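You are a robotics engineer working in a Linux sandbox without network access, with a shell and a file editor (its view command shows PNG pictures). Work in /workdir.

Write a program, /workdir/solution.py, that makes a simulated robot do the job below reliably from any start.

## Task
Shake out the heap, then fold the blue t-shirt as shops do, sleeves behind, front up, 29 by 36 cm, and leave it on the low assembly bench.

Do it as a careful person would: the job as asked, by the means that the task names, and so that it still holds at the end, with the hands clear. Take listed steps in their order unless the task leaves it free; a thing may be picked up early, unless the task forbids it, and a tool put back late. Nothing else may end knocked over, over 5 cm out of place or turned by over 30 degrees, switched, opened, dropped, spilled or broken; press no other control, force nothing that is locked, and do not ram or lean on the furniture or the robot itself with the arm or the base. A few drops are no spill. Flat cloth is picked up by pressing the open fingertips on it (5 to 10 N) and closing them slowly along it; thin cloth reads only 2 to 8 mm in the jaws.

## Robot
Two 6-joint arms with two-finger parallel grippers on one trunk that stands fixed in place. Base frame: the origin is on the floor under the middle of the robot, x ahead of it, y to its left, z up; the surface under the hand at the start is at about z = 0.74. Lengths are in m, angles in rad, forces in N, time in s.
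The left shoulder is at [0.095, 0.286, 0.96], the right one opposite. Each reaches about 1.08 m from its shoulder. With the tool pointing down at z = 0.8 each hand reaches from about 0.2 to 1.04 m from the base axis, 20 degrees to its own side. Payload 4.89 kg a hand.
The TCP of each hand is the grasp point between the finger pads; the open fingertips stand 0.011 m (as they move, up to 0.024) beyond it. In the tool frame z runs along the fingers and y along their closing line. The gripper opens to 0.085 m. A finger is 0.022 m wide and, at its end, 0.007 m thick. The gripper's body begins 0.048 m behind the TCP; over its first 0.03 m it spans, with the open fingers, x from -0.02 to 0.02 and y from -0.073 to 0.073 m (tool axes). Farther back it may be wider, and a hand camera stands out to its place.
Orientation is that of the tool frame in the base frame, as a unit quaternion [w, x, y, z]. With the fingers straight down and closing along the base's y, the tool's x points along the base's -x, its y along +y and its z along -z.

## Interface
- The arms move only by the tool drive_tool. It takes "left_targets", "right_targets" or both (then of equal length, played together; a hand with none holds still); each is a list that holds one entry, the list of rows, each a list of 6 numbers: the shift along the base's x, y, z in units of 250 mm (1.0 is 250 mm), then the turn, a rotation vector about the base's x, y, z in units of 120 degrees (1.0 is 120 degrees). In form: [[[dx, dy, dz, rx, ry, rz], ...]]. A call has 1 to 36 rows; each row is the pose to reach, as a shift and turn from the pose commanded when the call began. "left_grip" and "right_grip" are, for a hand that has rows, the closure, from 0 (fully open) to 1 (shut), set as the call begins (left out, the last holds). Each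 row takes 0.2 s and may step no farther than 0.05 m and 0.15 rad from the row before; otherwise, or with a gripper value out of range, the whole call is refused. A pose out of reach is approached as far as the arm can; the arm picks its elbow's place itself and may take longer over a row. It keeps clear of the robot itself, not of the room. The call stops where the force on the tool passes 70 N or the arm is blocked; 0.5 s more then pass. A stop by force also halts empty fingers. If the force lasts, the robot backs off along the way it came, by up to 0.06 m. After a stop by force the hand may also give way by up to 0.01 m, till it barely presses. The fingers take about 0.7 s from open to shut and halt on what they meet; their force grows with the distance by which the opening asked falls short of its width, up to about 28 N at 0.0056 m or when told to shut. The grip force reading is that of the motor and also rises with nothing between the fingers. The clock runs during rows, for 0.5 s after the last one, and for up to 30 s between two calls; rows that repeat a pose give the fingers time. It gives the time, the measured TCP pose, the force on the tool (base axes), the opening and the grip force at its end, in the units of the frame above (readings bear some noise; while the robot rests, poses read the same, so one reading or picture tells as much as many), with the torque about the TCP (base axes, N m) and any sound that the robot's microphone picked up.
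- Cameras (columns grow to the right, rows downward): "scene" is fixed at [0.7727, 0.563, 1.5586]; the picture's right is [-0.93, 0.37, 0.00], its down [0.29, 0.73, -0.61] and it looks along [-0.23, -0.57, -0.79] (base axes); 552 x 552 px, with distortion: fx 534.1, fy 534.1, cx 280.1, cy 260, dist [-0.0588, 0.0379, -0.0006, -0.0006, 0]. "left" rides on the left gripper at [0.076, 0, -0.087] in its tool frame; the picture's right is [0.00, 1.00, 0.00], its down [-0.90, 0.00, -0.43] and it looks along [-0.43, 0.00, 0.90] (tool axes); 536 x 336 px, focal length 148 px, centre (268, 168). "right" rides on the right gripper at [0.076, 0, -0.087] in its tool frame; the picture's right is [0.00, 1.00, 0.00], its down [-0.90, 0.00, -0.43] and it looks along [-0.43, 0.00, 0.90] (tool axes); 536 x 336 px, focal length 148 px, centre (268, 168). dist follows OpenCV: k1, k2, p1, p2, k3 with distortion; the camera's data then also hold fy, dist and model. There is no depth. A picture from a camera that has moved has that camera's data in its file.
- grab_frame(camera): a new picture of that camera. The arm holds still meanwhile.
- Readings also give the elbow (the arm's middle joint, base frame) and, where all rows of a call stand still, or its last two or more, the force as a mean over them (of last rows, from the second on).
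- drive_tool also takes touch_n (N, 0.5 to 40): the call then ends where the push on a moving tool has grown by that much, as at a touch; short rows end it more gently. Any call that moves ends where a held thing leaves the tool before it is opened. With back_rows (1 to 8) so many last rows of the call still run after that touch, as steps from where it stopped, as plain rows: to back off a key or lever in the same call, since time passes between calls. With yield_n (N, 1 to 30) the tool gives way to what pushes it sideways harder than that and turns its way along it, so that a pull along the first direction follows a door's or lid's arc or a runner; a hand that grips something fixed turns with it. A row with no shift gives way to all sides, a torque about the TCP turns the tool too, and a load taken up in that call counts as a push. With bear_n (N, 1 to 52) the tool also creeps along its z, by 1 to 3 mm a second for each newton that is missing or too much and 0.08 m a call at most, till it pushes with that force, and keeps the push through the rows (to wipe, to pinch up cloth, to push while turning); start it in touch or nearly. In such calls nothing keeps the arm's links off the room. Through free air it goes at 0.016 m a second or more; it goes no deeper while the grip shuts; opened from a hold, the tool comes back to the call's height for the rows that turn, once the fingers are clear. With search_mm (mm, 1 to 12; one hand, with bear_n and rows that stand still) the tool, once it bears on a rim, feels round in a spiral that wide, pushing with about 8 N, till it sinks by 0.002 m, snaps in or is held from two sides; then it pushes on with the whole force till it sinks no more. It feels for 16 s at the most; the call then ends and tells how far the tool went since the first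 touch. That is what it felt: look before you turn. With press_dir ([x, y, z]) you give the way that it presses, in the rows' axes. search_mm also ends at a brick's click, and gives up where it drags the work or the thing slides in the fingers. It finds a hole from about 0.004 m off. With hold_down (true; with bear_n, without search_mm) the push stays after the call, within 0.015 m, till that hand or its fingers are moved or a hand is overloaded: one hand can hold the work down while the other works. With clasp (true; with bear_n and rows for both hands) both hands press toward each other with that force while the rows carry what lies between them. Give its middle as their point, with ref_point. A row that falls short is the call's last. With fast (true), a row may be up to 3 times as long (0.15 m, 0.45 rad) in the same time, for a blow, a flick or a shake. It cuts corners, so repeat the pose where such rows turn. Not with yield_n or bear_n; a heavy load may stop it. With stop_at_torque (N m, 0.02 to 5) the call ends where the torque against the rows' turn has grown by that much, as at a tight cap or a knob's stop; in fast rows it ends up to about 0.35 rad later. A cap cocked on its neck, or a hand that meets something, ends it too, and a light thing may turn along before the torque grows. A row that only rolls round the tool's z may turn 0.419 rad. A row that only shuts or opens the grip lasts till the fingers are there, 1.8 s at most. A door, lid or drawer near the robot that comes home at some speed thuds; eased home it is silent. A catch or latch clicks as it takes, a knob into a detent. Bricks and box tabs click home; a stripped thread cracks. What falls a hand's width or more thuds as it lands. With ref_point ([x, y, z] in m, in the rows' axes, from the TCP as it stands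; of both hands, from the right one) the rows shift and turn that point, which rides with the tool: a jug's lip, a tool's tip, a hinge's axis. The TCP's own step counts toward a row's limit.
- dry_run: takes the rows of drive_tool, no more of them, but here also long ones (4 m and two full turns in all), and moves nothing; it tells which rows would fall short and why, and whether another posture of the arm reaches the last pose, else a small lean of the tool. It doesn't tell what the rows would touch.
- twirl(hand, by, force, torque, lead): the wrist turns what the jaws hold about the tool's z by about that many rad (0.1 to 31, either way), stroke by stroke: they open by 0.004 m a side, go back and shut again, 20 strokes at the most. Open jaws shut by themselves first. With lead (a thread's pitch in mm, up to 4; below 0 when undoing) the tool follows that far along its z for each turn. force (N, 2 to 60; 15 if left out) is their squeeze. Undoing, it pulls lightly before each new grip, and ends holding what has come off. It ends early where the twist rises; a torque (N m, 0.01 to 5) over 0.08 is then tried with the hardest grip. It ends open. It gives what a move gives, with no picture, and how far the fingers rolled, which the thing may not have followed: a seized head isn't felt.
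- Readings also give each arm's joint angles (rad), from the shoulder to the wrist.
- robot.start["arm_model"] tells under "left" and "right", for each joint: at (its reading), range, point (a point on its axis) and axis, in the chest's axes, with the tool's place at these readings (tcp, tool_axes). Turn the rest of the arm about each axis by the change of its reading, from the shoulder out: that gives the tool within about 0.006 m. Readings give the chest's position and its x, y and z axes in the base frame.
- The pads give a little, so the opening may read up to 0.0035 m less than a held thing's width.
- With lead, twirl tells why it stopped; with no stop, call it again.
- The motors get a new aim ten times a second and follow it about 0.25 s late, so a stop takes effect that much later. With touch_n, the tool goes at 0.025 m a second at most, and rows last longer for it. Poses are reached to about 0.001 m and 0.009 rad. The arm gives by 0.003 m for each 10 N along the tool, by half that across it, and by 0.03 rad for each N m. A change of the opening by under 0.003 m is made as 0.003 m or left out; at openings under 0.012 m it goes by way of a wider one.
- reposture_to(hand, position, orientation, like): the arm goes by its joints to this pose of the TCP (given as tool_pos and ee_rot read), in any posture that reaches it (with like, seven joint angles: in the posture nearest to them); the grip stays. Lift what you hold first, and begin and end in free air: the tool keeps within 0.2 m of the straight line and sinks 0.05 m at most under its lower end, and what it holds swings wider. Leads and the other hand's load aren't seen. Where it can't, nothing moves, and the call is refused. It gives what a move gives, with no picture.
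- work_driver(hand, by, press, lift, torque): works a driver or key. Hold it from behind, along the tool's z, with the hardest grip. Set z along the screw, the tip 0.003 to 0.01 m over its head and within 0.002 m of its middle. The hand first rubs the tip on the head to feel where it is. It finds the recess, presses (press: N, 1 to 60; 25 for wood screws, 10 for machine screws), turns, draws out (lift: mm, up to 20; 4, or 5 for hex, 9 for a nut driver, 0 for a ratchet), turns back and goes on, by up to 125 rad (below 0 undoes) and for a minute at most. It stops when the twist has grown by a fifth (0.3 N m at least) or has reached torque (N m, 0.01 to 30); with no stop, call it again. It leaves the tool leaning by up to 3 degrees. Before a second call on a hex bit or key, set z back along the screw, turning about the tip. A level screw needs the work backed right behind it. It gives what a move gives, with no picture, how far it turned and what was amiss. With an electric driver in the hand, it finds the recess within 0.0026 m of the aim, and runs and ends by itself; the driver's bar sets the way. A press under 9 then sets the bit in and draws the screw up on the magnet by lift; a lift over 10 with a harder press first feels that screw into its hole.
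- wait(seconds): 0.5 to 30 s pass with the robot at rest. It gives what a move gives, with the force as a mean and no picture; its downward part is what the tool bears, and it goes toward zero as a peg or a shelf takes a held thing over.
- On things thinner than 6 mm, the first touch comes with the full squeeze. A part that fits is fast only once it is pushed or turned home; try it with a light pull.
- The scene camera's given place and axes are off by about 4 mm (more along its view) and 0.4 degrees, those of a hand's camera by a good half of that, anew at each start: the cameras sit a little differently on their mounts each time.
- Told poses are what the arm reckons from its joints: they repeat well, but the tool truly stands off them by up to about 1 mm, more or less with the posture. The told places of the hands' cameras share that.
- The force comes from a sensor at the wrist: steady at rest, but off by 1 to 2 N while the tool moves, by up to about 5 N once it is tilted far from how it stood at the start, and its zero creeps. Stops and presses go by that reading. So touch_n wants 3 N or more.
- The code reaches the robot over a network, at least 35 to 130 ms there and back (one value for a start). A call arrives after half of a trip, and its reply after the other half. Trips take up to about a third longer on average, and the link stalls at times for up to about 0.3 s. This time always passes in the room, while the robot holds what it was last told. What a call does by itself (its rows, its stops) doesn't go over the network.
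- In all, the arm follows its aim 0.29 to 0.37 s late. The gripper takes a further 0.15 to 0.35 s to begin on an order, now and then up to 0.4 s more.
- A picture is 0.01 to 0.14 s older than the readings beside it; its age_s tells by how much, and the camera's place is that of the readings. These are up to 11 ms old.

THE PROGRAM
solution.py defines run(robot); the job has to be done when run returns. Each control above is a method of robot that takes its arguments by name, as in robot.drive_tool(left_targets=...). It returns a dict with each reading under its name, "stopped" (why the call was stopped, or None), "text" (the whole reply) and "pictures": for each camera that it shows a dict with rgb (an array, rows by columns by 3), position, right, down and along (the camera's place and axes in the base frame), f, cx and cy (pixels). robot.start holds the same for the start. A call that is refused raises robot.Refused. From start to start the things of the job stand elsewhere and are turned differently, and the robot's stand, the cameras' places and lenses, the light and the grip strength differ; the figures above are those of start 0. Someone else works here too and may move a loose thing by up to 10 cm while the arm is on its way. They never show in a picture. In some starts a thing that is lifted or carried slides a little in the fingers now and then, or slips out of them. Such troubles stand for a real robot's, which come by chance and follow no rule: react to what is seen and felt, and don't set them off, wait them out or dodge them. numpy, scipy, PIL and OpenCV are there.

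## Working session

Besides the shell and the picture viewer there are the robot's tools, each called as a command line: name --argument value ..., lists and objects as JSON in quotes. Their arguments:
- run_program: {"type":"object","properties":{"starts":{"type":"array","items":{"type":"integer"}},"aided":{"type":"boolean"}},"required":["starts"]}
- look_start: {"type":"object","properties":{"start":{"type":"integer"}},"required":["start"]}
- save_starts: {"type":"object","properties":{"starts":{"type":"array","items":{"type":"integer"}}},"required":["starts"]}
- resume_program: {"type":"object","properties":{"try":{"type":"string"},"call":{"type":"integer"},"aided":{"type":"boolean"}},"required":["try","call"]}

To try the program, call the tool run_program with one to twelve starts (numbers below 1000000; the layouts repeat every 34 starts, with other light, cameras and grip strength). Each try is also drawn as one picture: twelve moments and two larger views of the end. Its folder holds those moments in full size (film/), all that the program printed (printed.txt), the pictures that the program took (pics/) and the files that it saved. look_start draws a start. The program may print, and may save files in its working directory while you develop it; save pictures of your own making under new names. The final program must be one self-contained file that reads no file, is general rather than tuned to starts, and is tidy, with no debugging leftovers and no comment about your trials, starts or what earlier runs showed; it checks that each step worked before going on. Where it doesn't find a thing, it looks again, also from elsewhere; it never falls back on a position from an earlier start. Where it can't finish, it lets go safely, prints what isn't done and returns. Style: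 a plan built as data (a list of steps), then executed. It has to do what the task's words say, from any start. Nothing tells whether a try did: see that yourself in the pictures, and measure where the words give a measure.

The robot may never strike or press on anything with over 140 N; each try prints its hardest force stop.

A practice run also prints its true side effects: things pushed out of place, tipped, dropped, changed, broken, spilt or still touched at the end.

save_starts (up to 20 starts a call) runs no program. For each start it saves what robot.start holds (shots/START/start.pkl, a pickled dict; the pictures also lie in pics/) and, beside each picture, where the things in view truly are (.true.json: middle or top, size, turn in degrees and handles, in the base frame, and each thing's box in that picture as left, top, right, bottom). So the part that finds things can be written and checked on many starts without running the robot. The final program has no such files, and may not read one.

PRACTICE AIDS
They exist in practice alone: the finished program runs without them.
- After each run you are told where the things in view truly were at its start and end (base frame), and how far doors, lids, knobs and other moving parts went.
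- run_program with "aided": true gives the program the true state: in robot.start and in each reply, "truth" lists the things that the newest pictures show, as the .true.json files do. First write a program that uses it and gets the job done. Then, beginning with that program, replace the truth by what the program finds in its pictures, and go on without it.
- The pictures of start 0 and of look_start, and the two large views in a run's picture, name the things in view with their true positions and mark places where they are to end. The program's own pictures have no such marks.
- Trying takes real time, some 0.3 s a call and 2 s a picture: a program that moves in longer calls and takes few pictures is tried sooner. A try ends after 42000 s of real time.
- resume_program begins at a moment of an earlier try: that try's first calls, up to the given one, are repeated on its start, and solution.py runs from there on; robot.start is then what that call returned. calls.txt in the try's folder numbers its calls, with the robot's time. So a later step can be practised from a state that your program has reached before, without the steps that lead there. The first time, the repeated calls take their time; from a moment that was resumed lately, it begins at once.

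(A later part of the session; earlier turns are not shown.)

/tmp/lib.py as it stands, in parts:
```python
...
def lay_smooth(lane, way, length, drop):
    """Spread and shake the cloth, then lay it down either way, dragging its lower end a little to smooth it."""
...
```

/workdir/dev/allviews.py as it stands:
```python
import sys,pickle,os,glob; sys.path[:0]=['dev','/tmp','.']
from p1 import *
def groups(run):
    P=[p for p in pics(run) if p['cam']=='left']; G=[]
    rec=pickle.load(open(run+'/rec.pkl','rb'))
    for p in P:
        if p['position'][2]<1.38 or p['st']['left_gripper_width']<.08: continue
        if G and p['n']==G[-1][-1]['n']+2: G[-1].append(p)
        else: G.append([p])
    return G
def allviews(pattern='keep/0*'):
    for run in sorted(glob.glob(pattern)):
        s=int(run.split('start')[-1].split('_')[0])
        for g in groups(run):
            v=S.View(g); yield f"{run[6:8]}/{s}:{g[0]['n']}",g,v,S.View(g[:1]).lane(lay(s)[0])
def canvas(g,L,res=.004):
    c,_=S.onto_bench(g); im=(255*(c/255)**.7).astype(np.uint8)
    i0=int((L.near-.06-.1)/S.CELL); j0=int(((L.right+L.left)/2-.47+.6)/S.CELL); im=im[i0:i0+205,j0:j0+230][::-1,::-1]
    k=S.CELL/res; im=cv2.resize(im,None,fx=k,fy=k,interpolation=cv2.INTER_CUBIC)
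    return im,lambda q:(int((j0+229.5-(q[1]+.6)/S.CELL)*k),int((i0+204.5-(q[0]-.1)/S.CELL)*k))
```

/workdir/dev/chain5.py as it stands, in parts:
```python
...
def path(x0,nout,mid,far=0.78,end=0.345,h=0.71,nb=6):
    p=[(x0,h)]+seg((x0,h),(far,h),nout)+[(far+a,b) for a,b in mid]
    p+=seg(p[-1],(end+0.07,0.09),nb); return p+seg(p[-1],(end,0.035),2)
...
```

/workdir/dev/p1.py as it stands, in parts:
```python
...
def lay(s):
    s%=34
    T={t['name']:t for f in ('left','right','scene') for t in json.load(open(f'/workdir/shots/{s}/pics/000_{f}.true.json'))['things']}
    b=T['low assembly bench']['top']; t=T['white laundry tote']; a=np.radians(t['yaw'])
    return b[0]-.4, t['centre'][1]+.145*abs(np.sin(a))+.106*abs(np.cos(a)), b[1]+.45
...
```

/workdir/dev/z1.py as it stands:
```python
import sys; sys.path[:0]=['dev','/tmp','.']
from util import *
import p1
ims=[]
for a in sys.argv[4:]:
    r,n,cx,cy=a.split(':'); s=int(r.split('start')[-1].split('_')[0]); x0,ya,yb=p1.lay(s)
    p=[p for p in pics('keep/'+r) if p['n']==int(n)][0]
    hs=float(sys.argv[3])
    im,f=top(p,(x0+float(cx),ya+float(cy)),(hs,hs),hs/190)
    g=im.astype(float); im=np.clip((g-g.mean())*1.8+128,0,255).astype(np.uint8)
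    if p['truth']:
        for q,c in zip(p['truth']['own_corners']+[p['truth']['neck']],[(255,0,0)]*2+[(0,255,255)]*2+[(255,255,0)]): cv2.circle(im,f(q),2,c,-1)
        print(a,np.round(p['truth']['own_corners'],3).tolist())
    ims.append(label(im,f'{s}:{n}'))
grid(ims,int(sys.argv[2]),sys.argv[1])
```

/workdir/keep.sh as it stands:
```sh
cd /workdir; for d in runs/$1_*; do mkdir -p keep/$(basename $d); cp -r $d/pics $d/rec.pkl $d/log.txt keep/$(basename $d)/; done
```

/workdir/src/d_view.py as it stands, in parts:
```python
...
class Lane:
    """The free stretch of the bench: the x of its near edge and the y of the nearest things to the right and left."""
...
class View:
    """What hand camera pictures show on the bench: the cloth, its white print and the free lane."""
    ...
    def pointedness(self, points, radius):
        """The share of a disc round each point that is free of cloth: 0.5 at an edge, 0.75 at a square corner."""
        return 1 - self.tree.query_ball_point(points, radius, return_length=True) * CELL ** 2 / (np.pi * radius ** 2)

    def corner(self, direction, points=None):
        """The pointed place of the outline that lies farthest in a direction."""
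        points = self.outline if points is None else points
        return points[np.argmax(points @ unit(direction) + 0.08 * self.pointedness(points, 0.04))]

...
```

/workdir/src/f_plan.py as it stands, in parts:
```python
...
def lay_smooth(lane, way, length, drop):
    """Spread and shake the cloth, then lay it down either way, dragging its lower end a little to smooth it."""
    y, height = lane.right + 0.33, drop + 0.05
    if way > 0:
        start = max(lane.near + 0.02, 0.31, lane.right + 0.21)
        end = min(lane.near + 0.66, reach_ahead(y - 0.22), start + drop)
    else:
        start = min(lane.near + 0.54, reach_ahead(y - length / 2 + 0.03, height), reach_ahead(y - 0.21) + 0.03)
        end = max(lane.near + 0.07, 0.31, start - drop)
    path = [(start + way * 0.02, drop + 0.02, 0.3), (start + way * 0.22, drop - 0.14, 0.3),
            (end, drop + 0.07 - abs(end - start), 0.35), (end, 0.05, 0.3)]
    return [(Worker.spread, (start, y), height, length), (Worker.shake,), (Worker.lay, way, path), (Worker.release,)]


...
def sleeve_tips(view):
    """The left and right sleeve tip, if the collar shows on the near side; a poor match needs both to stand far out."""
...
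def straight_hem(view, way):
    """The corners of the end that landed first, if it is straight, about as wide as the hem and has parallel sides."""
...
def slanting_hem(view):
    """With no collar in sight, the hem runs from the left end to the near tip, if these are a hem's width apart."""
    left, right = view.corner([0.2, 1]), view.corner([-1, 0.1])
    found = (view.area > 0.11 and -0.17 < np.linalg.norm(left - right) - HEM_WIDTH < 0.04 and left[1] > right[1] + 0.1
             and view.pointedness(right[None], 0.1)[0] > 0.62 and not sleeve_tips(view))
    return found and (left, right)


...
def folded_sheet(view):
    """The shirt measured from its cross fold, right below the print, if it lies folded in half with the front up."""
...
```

```bash
cd /workdir; (python3 dev/mock1.py $(seq 0 16) > /tmp/ma.txt &  python3 dev/mock1.py $(seq 17 33) > /tmp/mb.txt; wait); cat /tmp/ma.txt /tmp/mb.txt | cut -c1-170; python3 - <<'EOF'
import sys; sys.path[:0]=['/tmp','/workdir/dev']; import lib as S, numpy as np
from p1 import lay
for n in (0,1,10,20,29,30):
    L=S.Lane(*lay(n)); print(n,np.round(lay(n),2))
    for a in ((-1,.68,.53),(1,.5,.67),(-1,.5,.67),(1,.56,.6),(-1,.56,.6)):
        m=S.lay_smooth(L,*a); print('   ',a,np.round(m[0][1],2),round(m[0][2],2),[(round(float(x),2),round(float(h),2)) for x,h,_ in m[2][2]])
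EOF
```

```text
0 [ 0.24 -0.11  0.73] _out eves eves eves eves ders ders ders ders half body body body half body body ight left ight left
1 [ 0.29 -0.03  0.73] _out eves eves eves eves _out ders ders ders half body body body half body body ight left ight left
2 [0.24 0.01 0.83] _out eves eves eves eves _hem ders ders ders half body body body half body body ight left ight left
3 [ 0.24 -0.04  0.83] _out eves eves eves eves _hem ders ders ders half body body body half body body ight left ight left
4 [ 0.29 -0.06  0.78] _out eves eves eves eves _hem _hem ders ders half body body body half body body ight left ight left
5 [0.24 0.   0.83] _out eves eves eves eves _hem ders ders ders half body body body half body body ight left ight left
6 [ 0.24 -0.    0.83] _out eves eves eves eves _hem ders ders ders half body body body half body body ight left ight left
7 [0.24 0.   0.83] _out eves eves eves eves _hem ders ders ders half body body body half body body ight left ight left
8 [0.24 0.02 0.83] _out eves eves eves eves _hem ders ders ders half body body body half body body ight left ight left
9 [ 0.29 -0.08  0.73] _out eves eves eves eves _hem ders ders ders half body body body half body body ight left ight left
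10 [0.24 0.12 0.93] _out eves eves eves eves _hem _out ders ders half body body body half body body ight left ight left
11 [0.29 0.   0.78] _out eves eves eves eves _out _hem ders ders half body body body half body body ight left ight left
12 [0.24 0.05 0.83] _out eves eves eves eves _hem _out ders ders half body body body half body body ight left ight left
13 [ 0.24 -0.05  0.78] _out eves eves eves eves _hem ders ders ders half body body body half body body ight left ight left
14 [0.24 0.03 0.83] _out eves eves eves eves _hem ders ders ders half body body body half body body ight left ight left
15 [0.24 0.01 0.78] _out eves eves eves eves _out ders ders ders half body body body half body body ight left ight left
16 [0.24 0.04 0.83] _out eves eves eves eves _hem _out ders ders half body body body half body body ight left ight left
cpu 9.345119953155518
17 [ 0.29 -0.05  0.73] _out eves eves eves eves _hem ders ders ders half body body body half body body ight left ight left
18 [0.24 0.03 0.78] _out eves eves eves eves _out ders ders ders half body body body half body body ight left ight left
19 [0.24 0.05 0.83] _out eves eves eves eves _hem _out ders ders half body body body half body body ight left ight left
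20 [0.34 0.04 0.83] _out eves eves eves eves _hem _out ders ders half body body body half body body ight left ight left
21 [ 0.29 -0.02  0.73] _out eves eves eves eves _out ders ders ders half body body body half body body ight left ight left
22 [ 0.29 -0.02  0.73] _out eves eves eves eves _out ders ders ders half body body body half body body ight left ight left
23 [ 0.24 -0.    0.78] _out eves eves eves eves _hem ders ders ders half body body body half body body ight left ight left
24 [0.24 0.07 0.83] _out eves eves eves eves _out _out ders ders half body body body half body body ight left ight left
25 [0.24 0.06 0.83] _out eves eves eves eves _hem _out ders ders half body body body half body body ight left ight left
26 [0.29 0.07 0.83] _out eves eves eves eves _out _out ders ders half body body body half body body ight left ight left
27 [0.24 0.08 0.88] _out eves eves eves eves _hem _out ders ders half body body body half body body ight left ight left
28 [0.24 0.07 0.83] _out eves eves eves eves _out _out ders ders half body body body half body body ight left ight left
29 [0.34 0.11 0.93] _out eves eves eves eves _hem _out ders ders half body _out _out half body body ight left ight left
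30 [0.24 0.15 0.88] _out eves eves eves eves _out _out ders ders half body body body half body body ight left ight left
31 [ 0.24 -0.07  0.83] _out eves eves eves eves _hem ders ders ders half body body body half body body ight left ight left
32 [ 0.29 -0.14  0.73] _out eves eves eves eves _hem ders ders ders half body body body half body body ight left ight left
     hem3b:spread row1/4 c=0.324 cr=0.000 l[0.82 0.42 0.72]X r[ 0.82 -0.04  0.72]
     T:spread row1/4 c=0.335 cr=0.000 l[0.82 0.42 0.72]X r[ 0.82 -0.04  0.72]
     Tf:spread row1/4 c=0.249 cr=0.000 l[0.31 0.42 0.72]X r[ 0.31 -0.04  0.72]
     colnB:spread row2/6 c=0.248 cr=0.000 l[0.31 0.43 0.65]X r[ 0.31 -0.05  0.65]
33 [0.24 0.04 0.83] _out eves eves eves eves _hem ders ders ders half body body body half body body ight left ight left
cpu 8.889076471328735
0 [ 0.24 -0.11  0.73]
    (-1, 0.68, 0.53) [0.78 0.22] 0.58 [(0.76, 0.55), (0.56, 0.39), (0.31, 0.14), (0.31, 0.05)]
    (1, 0.5, 0.67) [0.31 0.22] 0.72 [(0.33, 0.69), (0.53, 0.53), (0.9, 0.16), (0.9, 0.05)]
    (-1, 0.5, 0.67) [0.78 0.22] 0.72 [(0.76, 0.69), (0.56, 0.53), (0.31, 0.27), (0.31, 0.05)]
    (1, 0.56, 0.6) [0.31 0.22] 0.65 [(0.33, 0.62), (0.53, 0.46), (0.9, 0.08), (0.9, 0.05)]
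    (-1, 0.56, 0.6) [0.78 0.22] 0.65 [(0.76, 0.62), (0.56, 0.46), (0.31, 0.2), (0.31, 0.05)]
1 [ 0.29 -0.03  0.73]
    (-1, 0.68, 0.53) [0.82 0.3 ] 0.58 [(0.81, 0.55), (0.61, 0.39), (0.36, 0.13), (0.36, 0.05)]
    (1, 0.5, 0.67) [0.31 0.3 ] 0.72 [(0.33, 0.69), (0.53, 0.53), (0.88, 0.17), (0.88, 0.05)]
    (-1, 0.5, 0.67) [0.81 0.3 ] 0.72 [(0.79, 0.69), (0.59, 0.53), (0.36, 0.29), (0.36, 0.05)]
    (1, 0.56, 0.6) [0.31 0.3 ] 0.65 [(0.33, 0.62), (0.53, 0.46), (0.88, 0.1), (0.88, 0.05)]
    (-1, 0.56, 0.6) [0.82 0.3 ] 0.65 [(0.81, 0.62), (0.61, 0.46), (0.36, 0.2), (0.36, 0.05)]
10 [0.24 0.12 0.93]
    (-1, 0.68, 0.53) [0.78 0.45] 0.58 [(0.76, 0.55), (0.56, 0.39), (0.31, 0.14), (0.31, 0.05)]
    (1, 0.5, 0.67) [0.33 0.45] 0.72 [(0.35, 0.69), (0.55, 0.53), (0.77, 0.3), (0.77, 0.05)]
    (-1, 0.5, 0.67) [0.68 0.45] 0.72 [(0.66, 0.69), (0.46, 0.53), (0.31, 0.37), (0.31, 0.05)]
    (1, 0.56, 0.6) [0.33 0.45] 0.65 [(0.35, 0.62), (0.55, 0.46), (0.77, 0.23), (0.77, 0.05)]
    (-1, 0.56, 0.6) [0.76 0.45] 0.65 [(0.74, 0.62), (0.54, 0.46), (0.31, 0.22), (0.31, 0.05)]
20 [0.34 0.04 0.83]
    (-1, 0.68, 0.53) [0.86 0.37] 0.58 [(0.84, 0.55), (0.64, 0.39), (0.4, 0.15), (0.4, 0.05)]
    (1, 0.5, 0.67) [0.36 0.37] 0.72 [(0.38, 0.69), (0.57, 0.53), (0.84, 0.26), (0.84, 0.05)]
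    (-1, 0.5, 0.67) [0.75 0.37] 0.72 [(0.73, 0.69), (0.53, 0.53), (0.4, 0.39), (0.4, 0.05)]
    (1, 0.56, 0.6) [0.36 0.37] 0.65 [(0.38, 0.62), (0.57, 0.46), (0.84, 0.19), (0.84, 0.05)]
    (-1, 0.56, 0.6) [0.82 0.37] 0.65 [(0.8, 0.62), (0.6, 0.46), (0.4, 0.25), (0.4, 0.05)]
29 [0.34 0.11 0.93]
    (-1, 0.68, 0.53) [0.8  0.44] 0.58 [(0.78, 0.55), (0.58, 0.39), (0.4, 0.21), (0.4, 0.05)]
    (1, 0.5, 0.67) [0.36 0.44] 0.72 [(0.38, 0.69), (0.57, 0.53), (0.78, 0.32), (0.78, 0.05)]
    (-1, 0.5, 0.67) [0.69 0.44] 0.72 [(0.67, 0.69), (0.47, 0.53), (0.4, 0.46), (0.4, 0.05)]
    (1, 0.56, 0.6) [0.36 0.44] 0.65 [(0.38, 0.62), (0.57, 0.46), (0.78, 0.25), (0.78, 0.05)]
    (-1, 0.56, 0.6) [0.77 0.44] 0.65 [(0.75, 0.62), (0.55, 0.46), (0.4, 0.31), (0.4, 0.05)]
30 [0.24 0.15 0.88]
    (-1, 0.68, 0.53) [0.76 0.48] 0.58 [(0.74, 0.55), (0.54, 0.39), (0.31, 0.15), (0.31, 0.05)]
    (1, 0.5, 0.67) [0.36 0.48] 0.72 [(0.38, 0.69), (0.58, 0.53), (0.74, 0.36), (0.74, 0.05)]
    (-1, 0.5, 0.67) [0.65 0.48] 0.72 [(0.63, 0.69), (0.43, 0.53), (0.31, 0.4), (0.31, 0.05)]
    (1, 0.56, 0.6) [0.36 0.48] 0.65 [(0.38, 0.62), (0.58, 0.46), (0.74, 0.29), (0.74, 0.05)]
    (-1, 0.56, 0.6) [0.73 0.48] 0.65 [(0.71, 0.62), (0.51, 0.46), (0.31, 0.25), (0.31, 0.05)]
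```

```bash
cd /workdir; sed -i 's/start = max(lane.near + 0.02, 0.31, lane.right + 0.21)/start = max(lane.near + 0.02, 0.33, lane.right + 0.21)/' src/f_plan.py; sh build.sh; cat > dev/c6.py <<'EOF'
from allviews import *
for run in sorted(glob.glob('keep/01[1256]*')):
    try: G=groups(run)
    except Exception as e: continue
    for g in G:
        v=S.View(g); t=g[0]['truth']
        if v.area<.1 or not t or S.sleeve_tips(v) or S.straight_hem(v,1) or S.folded_sheet(v): continue
        oc=np.array(t['own_corners'])[:,:2]
        l,r=v.corner([0.2,1]),v.corner([-1,0.1])
        e=[round(float(np.linalg.norm(oc[:2]-q,axis=1).min()),2) for q in (l,r)]
        if max(e)<.12 or S.slanting_hem(v): print(run[5:],g[0]['n'],f'A{v.area:.2f} d{np.linalg.norm(l-r):.2f} dy{l[1]-r[1]:.2f} pt{v.pointedness(r[None],.1)[0]:.2f}',e,bool(S.slanting_hem(v)))
EOF
python3 dev/c6.py
```

```text
011_start17 24 A0.14 d0.45 dy0.28 pt0.64 [0.1, 0.02] True
011_start17 48 A0.12 d0.49 dy0.36 pt0.66 [0.49, 0.29] True
011_start2 24 A0.16 d0.41 dy0.26 pt0.68 [0.02, 0.01] True
011_start2 39 A0.23 d0.43 dy0.13 pt0.68 [0.02, 0.0] True
011_start2 50 A0.22 d0.41 dy0.10 pt0.69 [0.03, 0.01] False
012_start29 44 A0.18 d0.44 dy0.26 pt0.72 [0.04, 0.0] True
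012_start3 23 A0.13 d0.43 dy0.29 pt0.68 [0.08, 0.01] True
012_start3 46 A0.21 d0.40 dy0.18 pt0.70 [0.03, 0.02] True
012_start3 59 A0.14 d0.40 dy0.25 pt0.72 [0.01, 0.01] True
012_start3 97 A0.26 d0.41 dy0.10 pt0.72 [0.03, 0.01] False
016_start34 23 A0.14 d0.46 dy0.30 pt0.64 [0.11, 0.02] True
016_start34 51 A0.27 d0.35 dy0.18 pt0.67 [0.32, 0.04] True
016_start36 23 A0.17 d0.46 dy0.20 pt0.68 [0.12, 0.01] True
016_start36 33 A0.17 d0.41 dy0.29 pt0.59 [0.11, 0.05] False
016_start36 56 A0.20 d0.43 dy0.19 pt0.71 [0.02, 0.02] True
016_start36 64 A0.19 d0.41 dy0.30 pt0.69 [0.03, 0.0] True
016_start44 23 A0.19 d0.43 dy0.22 pt0.71 [0.04, 0.01] True
016_start48 38 A0.17 d0.46 dy0.19 pt0.67 [0.2, 0.17] True
016_start48 46 A0.17 d0.47 dy0.34 pt0.67 [0.21, 0.18] True
016_start54 98 A0.13 d0.36 dy0.19 pt0.70 [0.06, 0.01] True
016_start54 106 A0.12 d0.31 dy0.30 pt0.70 [0.04, 0.0] True
016_start60 180 A0.12 d0.13 dy0.09 pt0.62 [0.08, 0.06] False
016_start63 172 A0.11 d0.36 dy0.35 pt0.62 [0.05, 0.13] True
```

```bash
cd /workdir; sed -i 's/view.pointedness(right\[None\], 0.1)\[0\] > 0.62/view.pointedness(right[None], 0.1)[0] > 0.58/' src/f_plan.py; sed -i 's/^_CAP=.*/_CAP=13500/' dev/proxy.py; sh build.sh; python3 dev/mock1.py 32 | cut -c1-200; rm -rf src_017; cp -r src src_017; grep -n "truth" dev/proxy.py | cut -c1-150
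```

```text
32 [ 0.29 -0.14  0.73] heap>shake_out 32 dia1>d_sleeves 19 dia2>d_sleeves 19 dia1P>d_sleeves 19 dia2P>d_sleeves 19 hem3>draw_hem 10 hem3b>shoulders 20 T>shoulders 20 Tf>shoulders 20 colF>d_in_half 19 
     hem3b:spread row1/4 c=0.324 cr=0.000 l[0.82 0.42 0.72]X r[ 0.82 -0.04  0.72]
     T:spread row1/4 c=0.335 cr=0.000 l[0.82 0.42 0.72]X r[ 0.82 -0.04  0.72]
cpu 10.274452924728394
12:    if P.truth and P.shirt():
25:        s.f=open('log.txt','w'); s.rec=[]; s.truth=robot.start.get('truth'); s.st=robot.start
28:        for t in s.truth or []:
40:            if any('shirt' in t['name'] for t in res.get('truth') or []): s.truth=res['truth']
```

run_program --starts '[70,73,75,76,79,88,92,94,95,98,99,100]'

```text
start 70: the program ran to its end; ended at 150 s after 76 calls; force stops 0; side effects: none; picture: runs/017_start70/film.png
truly, at the start (base frame, m): low assembly bench top [0.635, 0.38, 0.74], turned -90.0 degrees; blue work t-shirt middle [0.496, 0.288, 0.785], its own corners (two of the hem, then the upper outer ends) [[0.396, 0.333, 0.742], [0.431, 0.313, 0.742], [0.399, 0.185, 0.755], [0.41, 0.243, 0.742]], the middle of its top edge [0.563, 0.269, 0.807], 13% lying open; white laundry tote middle [0.537, -0.112, 0.777], turned -173.0 degrees
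truly, at the end (base frame, m): low assembly bench top [0.635, 0.38, 0.74], turned -90.0 degrees; blue work t-shirt middle [0.555, 0.25, 0.754], its own corners (two of the hem, then the upper outer ends) [[0.663, 0.237, 0.742], [0.665, 0.194, 0.748], [0.541, 0.203, 0.76], [0.583, 0.298, 0.766]], the middle of its top edge [0.745, 0.268, 0.747], 30% lying open; white laundry tote middle [0.537, -0.112, 0.777], turned -173.0 degrees
2 s: shake out the heap
46 s: draw the hem within reach
61 s: spread the shoulders
87 s: fold the hem half behind
113 s: fold the right side behind
132 s: fold the left side behind
Done: the shirt lies folded, front up, 30 by 38 cm.

start 73: the program ran to its end; ended at 277 s after 135 calls; force stops 0; side effects: none; picture: runs/017_start73/film.png
truly, at the start (base frame, m): low assembly bench top [0.635, 0.38, 0.74], turned -90.0 degrees; blue work t-shirt middle [0.496, 0.288, 0.785], its own corners (two of the hem, then the upper outer ends) [[0.396, 0.333, 0.742], [0.431, 0.313, 0.742], [0.399, 0.185, 0.755], [0.41, 0.243, 0.742]], the middle of its top edge [0.563, 0.269, 0.807], 13% lying open; white laundry tote middle [0.517, -0.14, 0.777], turned 164.0 degrees; red plug middle [0.524, 0.838, 0.747], turned -90.0 degrees; red lead middle [0.681, 0.85, 0.743]; red plug middle [0.524, 0.862, 0.747], turned -90.0 degrees
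truly, at the end (base frame, m): low assembly bench top [0.635, 0.38, 0.74], turned -90.0 degrees; blue work t-shirt middle [0.5, 0.247, 0.755], its own corners (two of the hem, then the upper outer ends) [[0.383, 0.204, 0.75], [0.393, 0.293, 0.745], [0.485, 0.268, 0.741], [0.465, 0.211, 0.744]], the middle of its top edge [0.315, 0.256, 0.748], 29% lying open; white laundry tote middle [0.517, -0.14, 0.777], turned 164.0 degrees
2 s: shake out the heap
50 s: draw the hem within reach
66 s: shake out the heap
118 s: draw the hem within reach
134 s: spread the shoulders
160 s: spread the body, front up
187 s: spread the shoulders
216 s: fold the hem half behind
242 s: fold the right side behind
260 s: fold the left side behind
Done: the shirt lies folded, front up, 29 by 37 cm.

start 75: the program ran to its end; ended at 166 s after 79 calls; force stops 0; side effects: none; picture: runs/017_start75/film.png
truly, at the start (base frame, m): low assembly bench top [0.635, 0.38, 0.74], turned -90.0 degrees; blue work t-shirt middle [0.492, 0.297, 0.785], its own corners (two of the hem, then the upper outer ends) [[0.363, 0.297, 0.746], [0.501, 0.321, 0.742], [0.39, 0.175, 0.741], [0.414, 0.361, 0.741]], the middle of its top edge [0.622, 0.269, 0.745], 13% lying open; white laundry tote middle [0.756, -0.11, 0.777], turned -177.0 degrees; red plug middle [0.524, 0.838, 0.747], turned -90.0 degrees; red plug middle [0.524, 0.862, 0.747], turned -90.0 degrees; yellow plug middle [0.524, 0.885, 0.747], turned -90.0 degrees; red lead middle [0.681, 0.85, 0.743]; yellow plug middle [0.524, 0.909, 0.747], turned -90.0 degrees; green plug middle [0.524, 0.932, 0.747], turned -90.0 degrees; yellow lead middle [0.681, 0.898, 0.743]
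truly, at the end (base frame, m): low assembly bench top [0.635, 0.38, 0.74], turned -90.0 degrees; blue work t-shirt middle [0.508, 0.255, 0.753], its own corners (two of the hem, then the upper outer ends) [[0.385, 0.24, 0.742], [0.394, 0.265, 0.749], [0.515, 0.263, 0.741], [0.446, 0.204, 0.741]], the middle of its top edge [0.322, 0.276, 0.742], 27% lying open
2 s: shake out the heap
49 s: spread the sleeves
78 s: spread the shoulders
106 s: fold the hem half behind
132 s: fold the right side behind
150 s: fold the left side behind
Done: the shirt lies folded, front up, 28 by 37 cm.

start 76: the program ran to its end; ended at 291 s after 132 calls; force stops 0; side effects: none; picture: runs/017_start76/film.png
truly, at the start (base frame, m): low assembly bench top [0.635, 0.38, 0.74], turned -90.0 degrees; blue work t-shirt middle [0.494, 0.272, 0.785], its own corners (two of the hem, then the upper outer ends) [[0.594, 0.227, 0.742], [0.559, 0.247, 0.742], [0.591, 0.375, 0.755], [0.58, 0.317, 0.742]], the middle of its top edge [0.427, 0.291, 0.807], 12% lying open; white laundry tote middle [0.682, -0.086, 0.777], turned 179.0 degrees; red plug middle [0.524, 0.838, 0.747], turned -90.0 degrees; red plug middle [0.524, 0.862, 0.747], turned -90.0 degrees; yellow plug middle [0.524, 0.885, 0.747], turned -90.0 degrees
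truly, at the end (base frame, m): low assembly bench top [0.635, 0.38, 0.74], turned -90.0 degrees; blue work t-shirt middle [0.507, 0.269, 0.753], its own corners (two of the hem, then the upper outer ends) [[0.388, 0.191, 0.742], [0.374, 0.293, 0.742], [0.497, 0.295, 0.749], [0.444, 0.234, 0.741]], the middle of its top edge [0.334, 0.294, 0.752], 28% lying open
2 s: shake out the heap
52 s: draw the hem within reach
67 s: spread the shoulders
95 s: spread the body, front up
122 s: shake out the heap
171 s: spread the sleeves
198 s: spread the shoulders
228 s: fold the hem half behind
254 s: fold the right side behind
274 s: fold the left side behind
Done: the shirt lies folded, front up, 30 by 36 cm.

start 79: the program ran to its end; ended at 266 s after 124 calls; force stops 0; side effects: none; picture: runs/017_start79/film.png
truly, at the start (base frame, m): low assembly bench top [0.685, 0.33, 0.74], turned -90.0 degrees; blue work t-shirt middle [0.546, 0.238, 0.785], its own corners (two of the hem, then the upper outer ends) [[0.446, 0.283, 0.742], [0.481, 0.263, 0.742], [0.449, 0.135, 0.755], [0.46, 0.193, 0.742]], the middle of its top edge [0.613, 0.219, 0.807], 13% lying open; white laundry tote middle [0.737, -0.135, 0.777], turned 165.0 degrees; red plug middle [0.574, 0.788, 0.747], turned -90.0 degrees; red plug middle [0.574, 0.812, 0.747], turned -90.0 degrees; red lead middle [0.731, 0.8, 0.743]; yellow plug middle [0.574, 0.835, 0.747], turned -90.0 degrees
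truly, at the end (base frame, m): low assembly bench top [0.685, 0.33, 0.74], turned -90.0 degrees; blue work t-shirt middle [0.6, 0.248, 0.753], its own corners (two of the hem, then the upper outer ends) [[0.744, 0.241, 0.742], [0.745, 0.171, 0.742], [0.648, 0.235, 0.746], [0.604, 0.25, 0.744]], the middle of its top edge [0.772, 0.284, 0.748], 27% lying open
2 s: shake out the heap
54 s: draw the hem within reach
73 s: spread the shoulders
99 s: spread the body, front up
127 s: spread the shoulders
156 s: spread the body, front up
183 s: spread the shoulders
209 s: fold the hem half behind
234 s: fold the right side behind
250 s: fold the left side behind
Done: the shirt lies folded, front up, 29 by 35 cm.

start 88: the program ran to its end; ended at 203 s after 93 calls; force stops 0; side effects: none; picture: runs/017_start88/film.png
truly, at the start (base frame, m): low assembly bench top [0.735, 0.38, 0.74], turned -90.0 degrees; blue work t-shirt middle [0.592, 0.297, 0.785], its own corners (two of the hem, then the upper outer ends) [[0.463, 0.297, 0.746], [0.601, 0.321, 0.742], [0.49, 0.175, 0.741], [0.514, 0.361, 0.741]], the middle of its top edge [0.722, 0.269, 0.745], 13% lying open; white laundry tote middle [0.697, -0.109, 0.777], turned 158.0 degrees
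truly, at the end (base frame, m): low assembly bench top [0.735, 0.38, 0.74], turned -90.0 degrees; blue work t-shirt middle [0.592, 0.243, 0.755], its own corners (two of the hem, then the upper outer ends) [[0.482, 0.209, 0.742], [0.474, 0.262, 0.751], [0.522, 0.3, 0.741], [0.574, 0.222, 0.759]], the middle of its top edge [0.404, 0.252, 0.742], 29% lying open
2 s: shake out the heap
51 s: spread the sleeves
78 s: spread the shoulders
107 s: fold the hem half behind
133 s: fold the right side behind
149 s: fold the right side behind
165 s: fold the left side behind
184 s: fold the right side behind
Done: the shirt lies folded, front up, 29 by 38 cm.

start 92: the program ran to its end; ended at 482 s after 217 calls; force stops 0; side effects: work tee is still touched; picture: runs/017_start92/film.png
truly, at the start (base frame, m): low assembly bench top [0.635, 0.38, 0.74], turned -90.0 degrees; blue work t-shirt middle [0.496, 0.288, 0.785], its own corners (two of the hem, then the upper outer ends) [[0.396, 0.333, 0.742], [0.431, 0.313, 0.742], [0.399, 0.185, 0.755], [0.41, 0.243, 0.742]], the middle of its top edge [0.563, 0.269, 0.807], 13% lying open; white laundry tote middle [0.764, -0.057, 0.777], turned -172.0 degrees
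truly, at the end (base frame, m): low assembly bench top [0.635, 0.38, 0.74], turned -90.0 degrees; blue work t-shirt middle [0.694, 0.4, 1.129], its own corners (two of the hem, then the upper outer ends) [[0.64, 0.388, 1.378], [0.677, 0.417, 1.439], [0.758, 0.449, 0.894], [0.6, 0.377, 0.926]], the middle of its top edge [0.694, 0.404, 0.861], 12% lying open
2 s: shake out the heap
58 s: draw the hem within reach
74 s: spread the shoulders
106 s: spread the body, front up
134 s: spread the shoulders
167 s: spread the body, front up
197 s: shake out the heap
249 s: draw the hem within reach
263 s: spread the shoulders
292 s: shake out the heap
336 s: draw the hem within reach
349 s: spread the shoulders
379 s: shake out the heap
425 s: spread the sleeves
453 s: draw the hem within reach
468 s: spread the shoulders
CRASH e
    self.readings = self.robot.drive_tool(**options)
                    ~~~~~~~~~~~~~~~~~~~~~^^^^^^^^^^^
  File "solution.py", line 941, in call
    if _time.time()-s.t0>_CAP: raise KeyError('real time cap')
                               ^^^^^^^^^^^^^^^^^^^^^^^^^^^^^^^
KeyError: 'real time cap'

start 94: the program ran to its end; ended at 165 s after 77 calls; force stops 0; side effects: none; picture: runs/017_start94/film.png
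truly, at the start (base frame, m): low assembly bench top [0.685, 0.38, 0.74], turned -90.0 degrees; blue work t-shirt middle [0.542, 0.297, 0.785], its own corners (two of the hem, then the upper outer ends) [[0.413, 0.297, 0.746], [0.551, 0.321, 0.742], [0.44, 0.175, 0.741], [0.464, 0.361, 0.741]], the middle of its top edge [0.672, 0.269, 0.745], 13% lying open; white laundry tote middle [0.651, -0.072, 0.777], turned -165.0 degrees
truly, at the end (base frame, m): low assembly bench top [0.685, 0.38, 0.74], turned -90.0 degrees; blue work t-shirt middle [0.55, 0.312, 0.754], its own corners (two of the hem, then the upper outer ends) [[0.481, 0.233, 0.759], [0.429, 0.343, 0.748], [0.529, 0.343, 0.741], [0.493, 0.291, 0.741]], the middle of its top edge [0.364, 0.341, 0.742], 29% lying open
2 s: shake out the heap
51 s: spread the sleeves
78 s: spread the shoulders
104 s: fold the hem half behind
130 s: fold the right side behind
146 s: fold the left side behind
Done: the shirt lies folded, front up, 30 by 38 cm.

start 95: the program ran to its end; ended at 167 s after 77 calls; force stops 0; side effects: none; picture: runs/017_start95/film.png
truly, at the start (base frame, m): low assembly bench top [0.635, 0.43, 0.74], turned -90.0 degrees; blue work t-shirt middle [0.494, 0.322, 0.785], its own corners (two of the hem, then the upper outer ends) [[0.594, 0.277, 0.742], [0.559, 0.297, 0.742], [0.591, 0.425, 0.755], [0.58, 0.367, 0.742]], the middle of its top edge [0.427, 0.341, 0.807], 12% lying open; white laundry tote middle [0.634, -0.039, 0.777], turned -175.0 degrees
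truly, at the end (base frame, m): low assembly bench top [0.635, 0.43, 0.74], turned -90.0 degrees; blue work t-shirt middle [0.551, 0.329, 0.753], its own corners (two of the hem, then the upper outer ends) [[0.695, 0.34, 0.741], [0.688, 0.242, 0.741], [0.575, 0.285, 0.75], [0.551, 0.356, 0.765]], the middle of its top edge [0.723, 0.34, 0.749], 27% lying open
2 s: shake out the heap
52 s: spread the sleeves
82 s: spread the shoulders
107 s: fold the hem half behind
132 s: fold the right side behind
151 s: fold the left side behind
Done: the shirt lies folded, front up, 29 by 35 cm.

start 98: the program ran to its end; ended at 471 s after 202 calls; force stops 1, the hardest at 70 N; side effects: none; picture: runs/017_start98/film.png
truly, at the start (base frame, m): low assembly bench top [0.635, 0.43, 0.74], turned -90.0 degrees; blue work t-shirt middle [0.494, 0.322, 0.785], its own corners (two of the hem, then the upper outer ends) [[0.594, 0.277, 0.742], [0.559, 0.297, 0.742], [0.591, 0.425, 0.755], [0.58, 0.367, 0.742]], the middle of its top edge [0.427, 0.341, 0.807], 12% lying open; white laundry tote middle [0.736, -0.008, 0.777], turned 153.0 degrees
truly, at the end (base frame, m): low assembly bench top [0.635, 0.43, 0.74], turned -90.0 degrees; blue work t-shirt middle [0.597, 0.546, 0.753], its own corners (two of the hem, then the upper outer ends) [[0.562, 0.797, 0.753], [0.504, 0.775, 0.742], [0.542, 0.367, 0.741], [0.51, 0.457, 0.747]], the middle of its top edge [0.695, 0.313, 0.766], 49% lying open; red lead middle [0.681, 0.9, 0.743]; yellow lead middle [0.681, 0.948, 0.743]; red plug middle [0.524, 0.888, 0.747], turned -90.0 degrees; white laundry tote middle [0.736, -0.008, 0.777], turned 153.0 degrees; green lead middle [0.681,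 0.994, 0.743]; red plug middle [0.524, 0.912, 0.747], turned -90.0 degrees; yellow plug middle [0.524, 0.935, 0.747], turned -90.0 degrees; yellow plug middle [0.524, 0.959, 0.747], turned -90.0 degrees; blue lead middle [0.681, 1.041, 0.743]; green plug middle [0.524, 0.982, 0.747], turned -90.0 degrees; green plug middle [0.524, 1.006, 0.747], turned -90.0 degrees; blue plug middle [0.524, 1.029, 0.747], turned -90.0 degrees; blue plug middle [0.524, 1.053, 0.747], turned -90.0 degrees
2 s: shake out the heap
55 s: spread the sleeves
83 s: draw the hem within reach
98 s: spread the shoulders
132 s: shake out the heap
182 s: draw the hem within reach
198 s: spread the shoulders
231 s: shake out the heap
282 s: draw the hem within reach
300 s: spread the shoulders
334 s: shake out the heap
382 s: draw the hem within reach
398 s: spread the shoulders
426 s: shake out the heap
CRASH e
    self.readings = self.robot.drive_tool(**options)
                    ~~~~~~~~~~~~~~~~~~~~~^^^^^^^^^^^
  File "solution.py", line 941, in call
    if _time.time()-s.t0>_CAP: raise KeyError('real time cap')
                               ^^^^^^^^^^^^^^^^^^^^^^^^^^^^^^^
KeyError: 'real time cap'

start 99: the program ran to its end; ended at 289 s after 132 calls; force stops 0; side effects: none; picture: runs/017_start99/film.png
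truly, at the start (base frame, m): low assembly bench top [0.635, 0.38, 0.74], turned -90.0 degrees; blue work t-shirt middle [0.496, 0.288, 0.785], its own corners (two of the hem, then the upper outer ends) [[0.396, 0.333, 0.742], [0.431, 0.313, 0.742], [0.399, 0.185, 0.755], [0.41, 0.243, 0.742]], the middle of its top edge [0.563, 0.269, 0.807], 13% lying open; white laundry tote middle [0.532, -0.177, 0.777], turned 178.0 degrees; red plug middle [0.524, 0.838, 0.747], turned -90.0 degrees; red plug middle [0.524, 0.862, 0.747], turned -90.0 degrees; red lead middle [0.681, 0.85, 0.743]; yellow plug middle [0.524, 0.885, 0.747], turned -90.0 degrees
truly, at the end (base frame, m): low assembly bench top [0.635, 0.38, 0.74], turned -90.0 degrees; blue work t-shirt middle [0.561, 0.202, 0.755], its own corners (two of the hem, then the upper outer ends) [[0.695, 0.235, 0.742], [0.699, 0.162, 0.742], [0.592, 0.206, 0.741], [0.601, 0.201, 0.745]], the middle of its top edge [0.738, 0.215, 0.742], 26% lying open; white laundry tote middle [0.532, -0.177, 0.777], turned 178.0 degrees
2 s: shake out the heap
55 s: draw the hem within reach
73 s: spread the shoulders
104 s: spread the body, front up
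136 s: spread the shoulders
163 s: spread the body, front up
198 s: spread the shoulders
227 s: fold the hem half behind
255 s: fold the right side behind
272 s: fold the left side behind
Done: the shirt lies folded, front up, 28 by 36 cm.

start 100: the program ran to its end; ended at 188 s after 89 calls; force stops 0; side effects: none; picture: runs/017_start100/film.png
truly, at the start (base frame, m): low assembly bench top [0.685, 0.28, 0.74], turned -90.0 degrees; blue work t-shirt middle [0.542, 0.197, 0.785], its own corners (two of the hem, then the upper outer ends) [[0.413, 0.197, 0.746], [0.551, 0.221, 0.742], [0.44, 0.075, 0.741], [0.464, 0.261, 0.741]], the middle of its top edge [0.672, 0.169, 0.745], 13% lying open; white laundry tote middle [0.808, -0.265, 0.777], turned 172.0 degrees
truly, at the end (base frame, m): low assembly bench top [0.685, 0.28, 0.74], turned -90.0 degrees; blue work t-shirt middle [0.531, 0.057, 0.753], its own corners (two of the hem, then the upper outer ends) [[0.397, -0.005, 0.742], [0.394, 0.07, 0.741], [0.521, 0.014, 0.751], [0.492, 0.078, 0.764]], the middle of its top edge [0.358, 0.083, 0.743], 26% lying open
2 s: shake out the heap
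50 s: spread the sleeves
79 s: spread the shoulders
109 s: fold the hem half behind
134 s: fold the right side behind
154 s: fold the left side behind
172 s: fold the right side behind
Done: the shirt lies folded, front up, 28 by 37 cm.
```

```bash
cd /workdir; sh keep.sh 017; ls keep | grep 017; for s in 70 73 75 76 79 88 92 94 95 98 99 100; do echo "$s: $(grep -E 'pic left survey|STEP' keep/017_start$s/log.txt | sed -E 's/^([0-9]+) pic.*/\1/; s/.*STEP ([a-z]+) (the|out) ([a-z]+).*/\3/' | tr '\n' ' ')"; done; grep -n "STOP\|SHORT\|REFUSED" keep/017_*/log.txt | cut -c1-260 | head -30
```

```text
017_start100
017_start70
017_start73
017_start75
017_start76
017_start79
017_start88
017_start92
017_start94
017_start95
017_start98
017_start99
70: 2 the 23 25 hem 33 35 shoulders 48 hem 60 right 68 left 76 
73: 2 the 23 25 hem 33 35 the 56 58 hem 66 68 shoulders 81 body 94 shoulders 107 hem 119 right 127 left 135 
75: 2 the 23 25 sleeves 38 shoulders 51 hem 63 right 71 left 79 
76: 2 the 23 hem 31 shoulders 44 body 57 the 78 sleeves 91 shoulders 104 hem 116 right 124 left 132 
79: 2 the 23 hem 31 shoulders 44 body 57 shoulders 70 body 83 shoulders 96 hem 108 right 116 left 124 
88: 2 the 23 sleeves 36 shoulders 49 hem 61 right 69 right 77 left 85 right 93 
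92: 2 the 23 25 hem 33 35 shoulders 48 body 61 shoulders 74 body 87 the 108 hem 116 shoulders 129 the 150 hem 158 shoulders 171 the 192 sleeves 205 hem 213 shoulders 
94: 2 the 23 sleeves 36 shoulders 49 hem 61 right 69 left 77 
95: 2 the 23 sleeves 36 shoulders 49 hem 61 right 69 left 77 
98: 2 the 23 sleeves 36 hem 44 shoulders 57 the 78 hem 86 shoulders 99 the 120 hem 128 shoulders 141 the 162 hem 170 shoulders 183 the 
99: 2 the 23 25 hem 33 35 shoulders 48 body 61 63 shoulders 76 body 89 91 shoulders 104 hem 116 right 124 left 132 
100: 2 the 23 25 sleeves 38 shoulders 51 53 hem 65 right 73 left 81 right 89 
keep/017_start100/log.txt:16:15 [1434] t=34.8 spread/stretch/carry n=6 L(0.366 0.674 1.329) w3.7 F(-0.3 -2.9 -0.5) R(0.364 -0.080 1.326) w5.3 F(0.0 2.2 -0.6) STOP stopped in row 6 (right hand): the force on the tool changed by as muc 
keep/017_start100/log.txt:46:43 [3953] t=93.7 spread/stretch/carry n=4 L(0.330 0.416 1.456) w3.7 F(-0.2 -3.3 -1.3) R(0.330 -0.022 1.455) w3.7 F(0.1 2.9 -1.1) STOP stopped in row 2 (left hand): the force on the tool changed by as much 
keep/017_start100/log.txt:62:58 [4816] t=122.7 spread/stretch/carry n=2 L(0.376 0.392 1.427) w3.2 F(0.4 -3.6 -1.4) R(0.376 -0.017 1.425) w3.9 F(0.8 3.7 -1.3) STOP stopped in row 2 (left hand): the force on the tool changed by as much 
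keep/017_start70/log.txt:16:15 [1343] t=33.1 spread/stretch/carry n=11 L(0.310 0.757 1.330) w4.0 F(-0.3 -2.0 0.2) R(0.308 0.085 1.327) w4.4 F(0.1 3.0 -1.1) STOP stopped in row 9 (right hand): the force on the tool changed by as muc 
keep/017_start70/log.txt:43:40 [2896] t=74.0 spread/stretch/carry n=4 L(0.739 0.549 1.457) w4.0 F(-0.5 -1.1 -0.1) R(0.738 0.158 1.455) w4.4 F(0.6 5.4 0.6) STOP stopped in row 2 (left hand): the force on the tool changed by as much 
keep/017_start70/log.txt:57:53 [4139] t=100.8 spread/stretch/carry n=3 L(0.711 0.546 1.427) w3.6 F(-0.4 -2.3 -0.2) R(0.711 0.135 1.426) w4.4 F(0.4 6.4 0.6) STOP stopped in row 3 (left hand): the force on the tool changed by as much 
keep/017_start73/log.txt:16:15 [1607] t=36.4 spread/stretch/carry n=11 L(0.312 0.741 1.330) w4.8 F(-0.9 -0.9 -1.5) R(0.310 0.098 1.326) w6.4 F(0.4 1.4 -1.2) STOP stopped in row 9 (left hand): the force on the tool changed by as much 
keep/017_start73/log.txt:51:48 [4780] t=103.9 spread/stretch/carry n=6 L(0.311 0.784 1.330) w2.4 F(-0.4 -2.6 -1.0) R(0.309 0.059 1.325) w6.1 F(-0.4 3.7 -0.8) STOP stopped in row 6 (right hand): the force on the tool changed by as muc 
keep/017_start73/log.txt:78:73 [6334] t=146.7 spread/stretch/carry n=3 L(0.754 0.546 1.457) w2.9 F(0.5 -2.4 -0.3) R(0.752 0.141 1.453) w4.8 F(2.0 2.9 -1.0) STOP stopped in row 2 (right hand): the force on the tool changed by as muc 
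keep/017_start73/log.txt:92:86 [7156] t=173.7 spread/stretch/carry n=4 L(0.775 0.609 1.386) w4.0 F(0.6 -2.0 -0.8) R(0.775 0.076 1.385) w4.0 F(1.6 2.8 -1.1) STOP stopped in row 4 (right hand): the force on the tool changed by as muc 
keep/017_start73/log.txt:106:99 [7903] t=202.3 spread/stretch/carry n=3 L(0.329 0.572 1.457) w4.0 F(0.0 -3.1 -0.7) R(0.330 0.128 1.455) w4.0 F(0.7 3.5 -1.1) STOP stopped in row 2 (left hand): the force on the tool changed by as much 
keep/017_start73/log.txt:120:112 [8553] t=230.6 spread/stretch/carry n=1 L(0.336 0.533 1.428) w3.5 F(-0.3 -2.3 -0.9) R(0.336 0.125 1.427) w4.0 F(0.1 2.1 -1.8) STOP stopped in row 1 (right hand): the force on the tool changed by as muc 
keep/017_start75/log.txt:16:15 [1393] t=34.5 spread/stretch/carry n=6 L(0.314 0.775 1.330) w4.5 F(0.7 -2.1 -0.5) R(0.313 0.058 1.326) w4.7 F(0.0 2.8 -0.7) STOP stopped in row 6 (right hand): the force on the tool changed by as muc 
keep/017_start75/log.txt:46:43 [3995] t=90.9 spread/stretch/carry n=3 L(0.330 0.566 1.456) w4.0 F(0.1 -3.9 -0.8) R(0.331 0.127 1.455) w3.5 F(-0.4 1.8 -1.4) STOP stopped in row 2 (left hand): the force on the tool changed by as much 
keep/017_start75/log.txt:60:56 [4987] t=120.9 spread/stretch/carry n=2 L(0.344 0.537 1.429) w4.7 F(0.6 -3.7 -0.3) R(0.343 0.128 1.426) w3.5 F(-0.2 2.7 -0.4) STOP stopped in row 2 (right hand): the force on the tool changed by as muc 
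keep/017_start76/log.txt:16:15 [1661] t=39.7 spread/stretch/carry n=15 L(0.298 0.759 1.330) w4.3 F(-0.2 -2.1 -0.5) R(0.297 0.099 1.327) w4.8 F(0.0 2.6 -0.2) STOP stopped in row 13 (left hand): the force on the tool changed by as muc 
keep/017_start76/log.txt:39:36 [3813] t=80.8 spread/stretch/carry n=3 L(0.751 0.613 1.456) w2.9 F(2.1 -4.7 1.0) R(0.750 0.120 1.453) w4.3 F(2.3 -0.5 -1.1) STOP stopped in row 3 (right hand): the force on the tool changed by as muc 
keep/017_start76/log.txt:53:49 [4852] t=109.4 spread/stretch/carry n=3 L(0.776 0.643 1.387) w4.0 F(2.0 -4.6 0.3) R(0.776 0.086 1.387) w3.6 F(2.3 0.5 0.0) STOP stopped in row 3 (left hand): the force on the tool changed by as much 
keep/017_start76/log.txt:75:70 [6900] t=158.9 spread/stretch/carry n=6 L(0.297 0.785 1.330) w4.8 F(0.1 -3.1 -0.5) R(0.298 0.070 1.326) w5.3 F(0.1 3.0 -0.4) STOP stopped in row 6 (right hand): the force on the tool changed by as muc 
keep/017_start76/log.txt:89:83 [7427] t=184.8 spread/stretch/carry n=5 L(0.776 0.661 1.318) w3.6 F(0.8 -4.7 0.1) R(0.776 0.067 1.313) w3.2 F(1.6 1.6 -1.3) STOP stopped in row 4 (left hand): the force on the tool changed by as much 
keep/017_start76/log.txt:103:96 [8078] t=213.3 spread/stretch/carry n=3 L(0.330 0.575 1.457) w5.6 F(0.2 -3.7 -0.6) R(0.331 0.140 1.455) w4.8 F(1.4 2.2 -0.6) STOP stopped in row 2 (right hand): the force on the tool changed by as muc 
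keep/017_start79/log.txt:16:15 [1663] t=39.3 spread/stretch/carry n=9 L(0.315 0.697 1.330) w6.8 F(0.1 -3.3 -1.2) R(0.315 0.080 1.325) w6.0 F(-0.8 2.7 0.0) STOP stopped in row 6 (left hand): the force on the tool changed by as much 
keep/017_start79/log.txt:39:36 [3618] t=85.7 spread/stretch/carry n=4 L(0.761 0.542 1.456) w4.8 F(1.2 -1.8 -1.7) R(0.761 0.122 1.454) w4.4 F(0.5 2.4 -3.5) STOP stopped in row 3 (right hand): the force on the tool changed by as muc 
keep/017_start79/log.txt:53:49 [4655] t=112.4 spread/stretch/carry n=6 L(0.330 0.533 1.387) w4.8 F(-0.1 -2.5 -1.2) R(0.331 0.140 1.384) w5.2 F(-0.8 3.0 -1.2) STOP stopped in row 2 (right hand): the force on the tool changed by as muc 
keep/017_start79/log.txt:67:62 [5915] t=142.8 spread/stretch/carry n=5 L(0.739 0.519 1.459) w4.4 F(0.7 -2.6 -1.6) R(0.740 0.153 1.456) w5.2 F(1.3 2.6 -2.9) STOP stopped in row 2 (right hand): the force on the tool changed by as muc 
keep/017_start79/log.txt:81:75 [6978] t=169.9 spread/stretch/carry n=5 L(0.329 0.586 1.386) w4.4 F(0.0 -2.3 -1.6) R(0.329 0.086 1.386) w4.8 F(0.1 2.7 -0.8) STOP stopped in row 4 (left hand): the force on the tool changed by as much 
keep/017_start79/log.txt:95:88 [7500] t=195.2 spread/stretch/carry n=3 L(0.764 0.547 1.459) w3.6 F(0.9 -3.9 -1.2) R(0.764 0.125 1.457) w4.0 F(1.4 4.0 -3.0) STOP stopped in row 2 (right hand): the force on the tool changed by as muc 
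keep/017_start79/log.txt:109:101 [8107] t=221.4 spread/stretch/carry n=1 L(0.767 0.530 1.427) w4.0 F(0.0 -1.8 -2.1) R(0.769 0.110 1.424) w3.2 F(0.9 1.9 -2.4) STOP stopped in row 1 (right hand): the force on the tool changed by as muc 
keep/017_start88/log.txt:16:15 [1536] t=37.4 spread/stretch/carry n=6 L(0.291 0.803 1.330) w3.6 F(-0.2 -2.1 -0.5) R(0.290 0.061 1.327) w3.6 F(-0.2 2.1 -1.0) STOP stopped in row 6 (left hand): the force on the tool changed by as much 
keep/017_start88/log.txt:44:41 [4033] t=93.8 spread/stretch/carry n=3 L(0.351 0.592 1.456) w4.9 F(0.1 -2.9 -0.6) R(0.352 0.153 1.454) w4.0 F(1.2 3.1 0.5) STOP stopped in row 2 (right hand): the force on the tool changed by as muc 
```

```bash
cd /workdir; python3 dev/z1.py v/b.png 4 0.25 017_start70:76:0.32:0.35 017_start73:135:0.26:0.25 017_start75:79:0.27:0.26 017_start76:132:0.27:0.25 017_start79:124:0.32:0.25 017_start88:93:0.26:0.2 017_start94:77:0.27:0.24 017_start95:77:0.32:0.25 017_start99:132:0.33:0.27 017_start100:89:0.25:0.2; grep -n "70 N\|passed\|blocked" keep/017_start98/log.txt | cut -c1-250; grep -h "broken" runs/017_*/printed.txt
```

```text
65:60 [6038] t=140.1 pinch n=1 L(0.322 0.283 0.766) w3.8 F(2.2 0.9 2.5) STOP stopped in row 1 (left hand): the force on the tool passed its limit a 
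```

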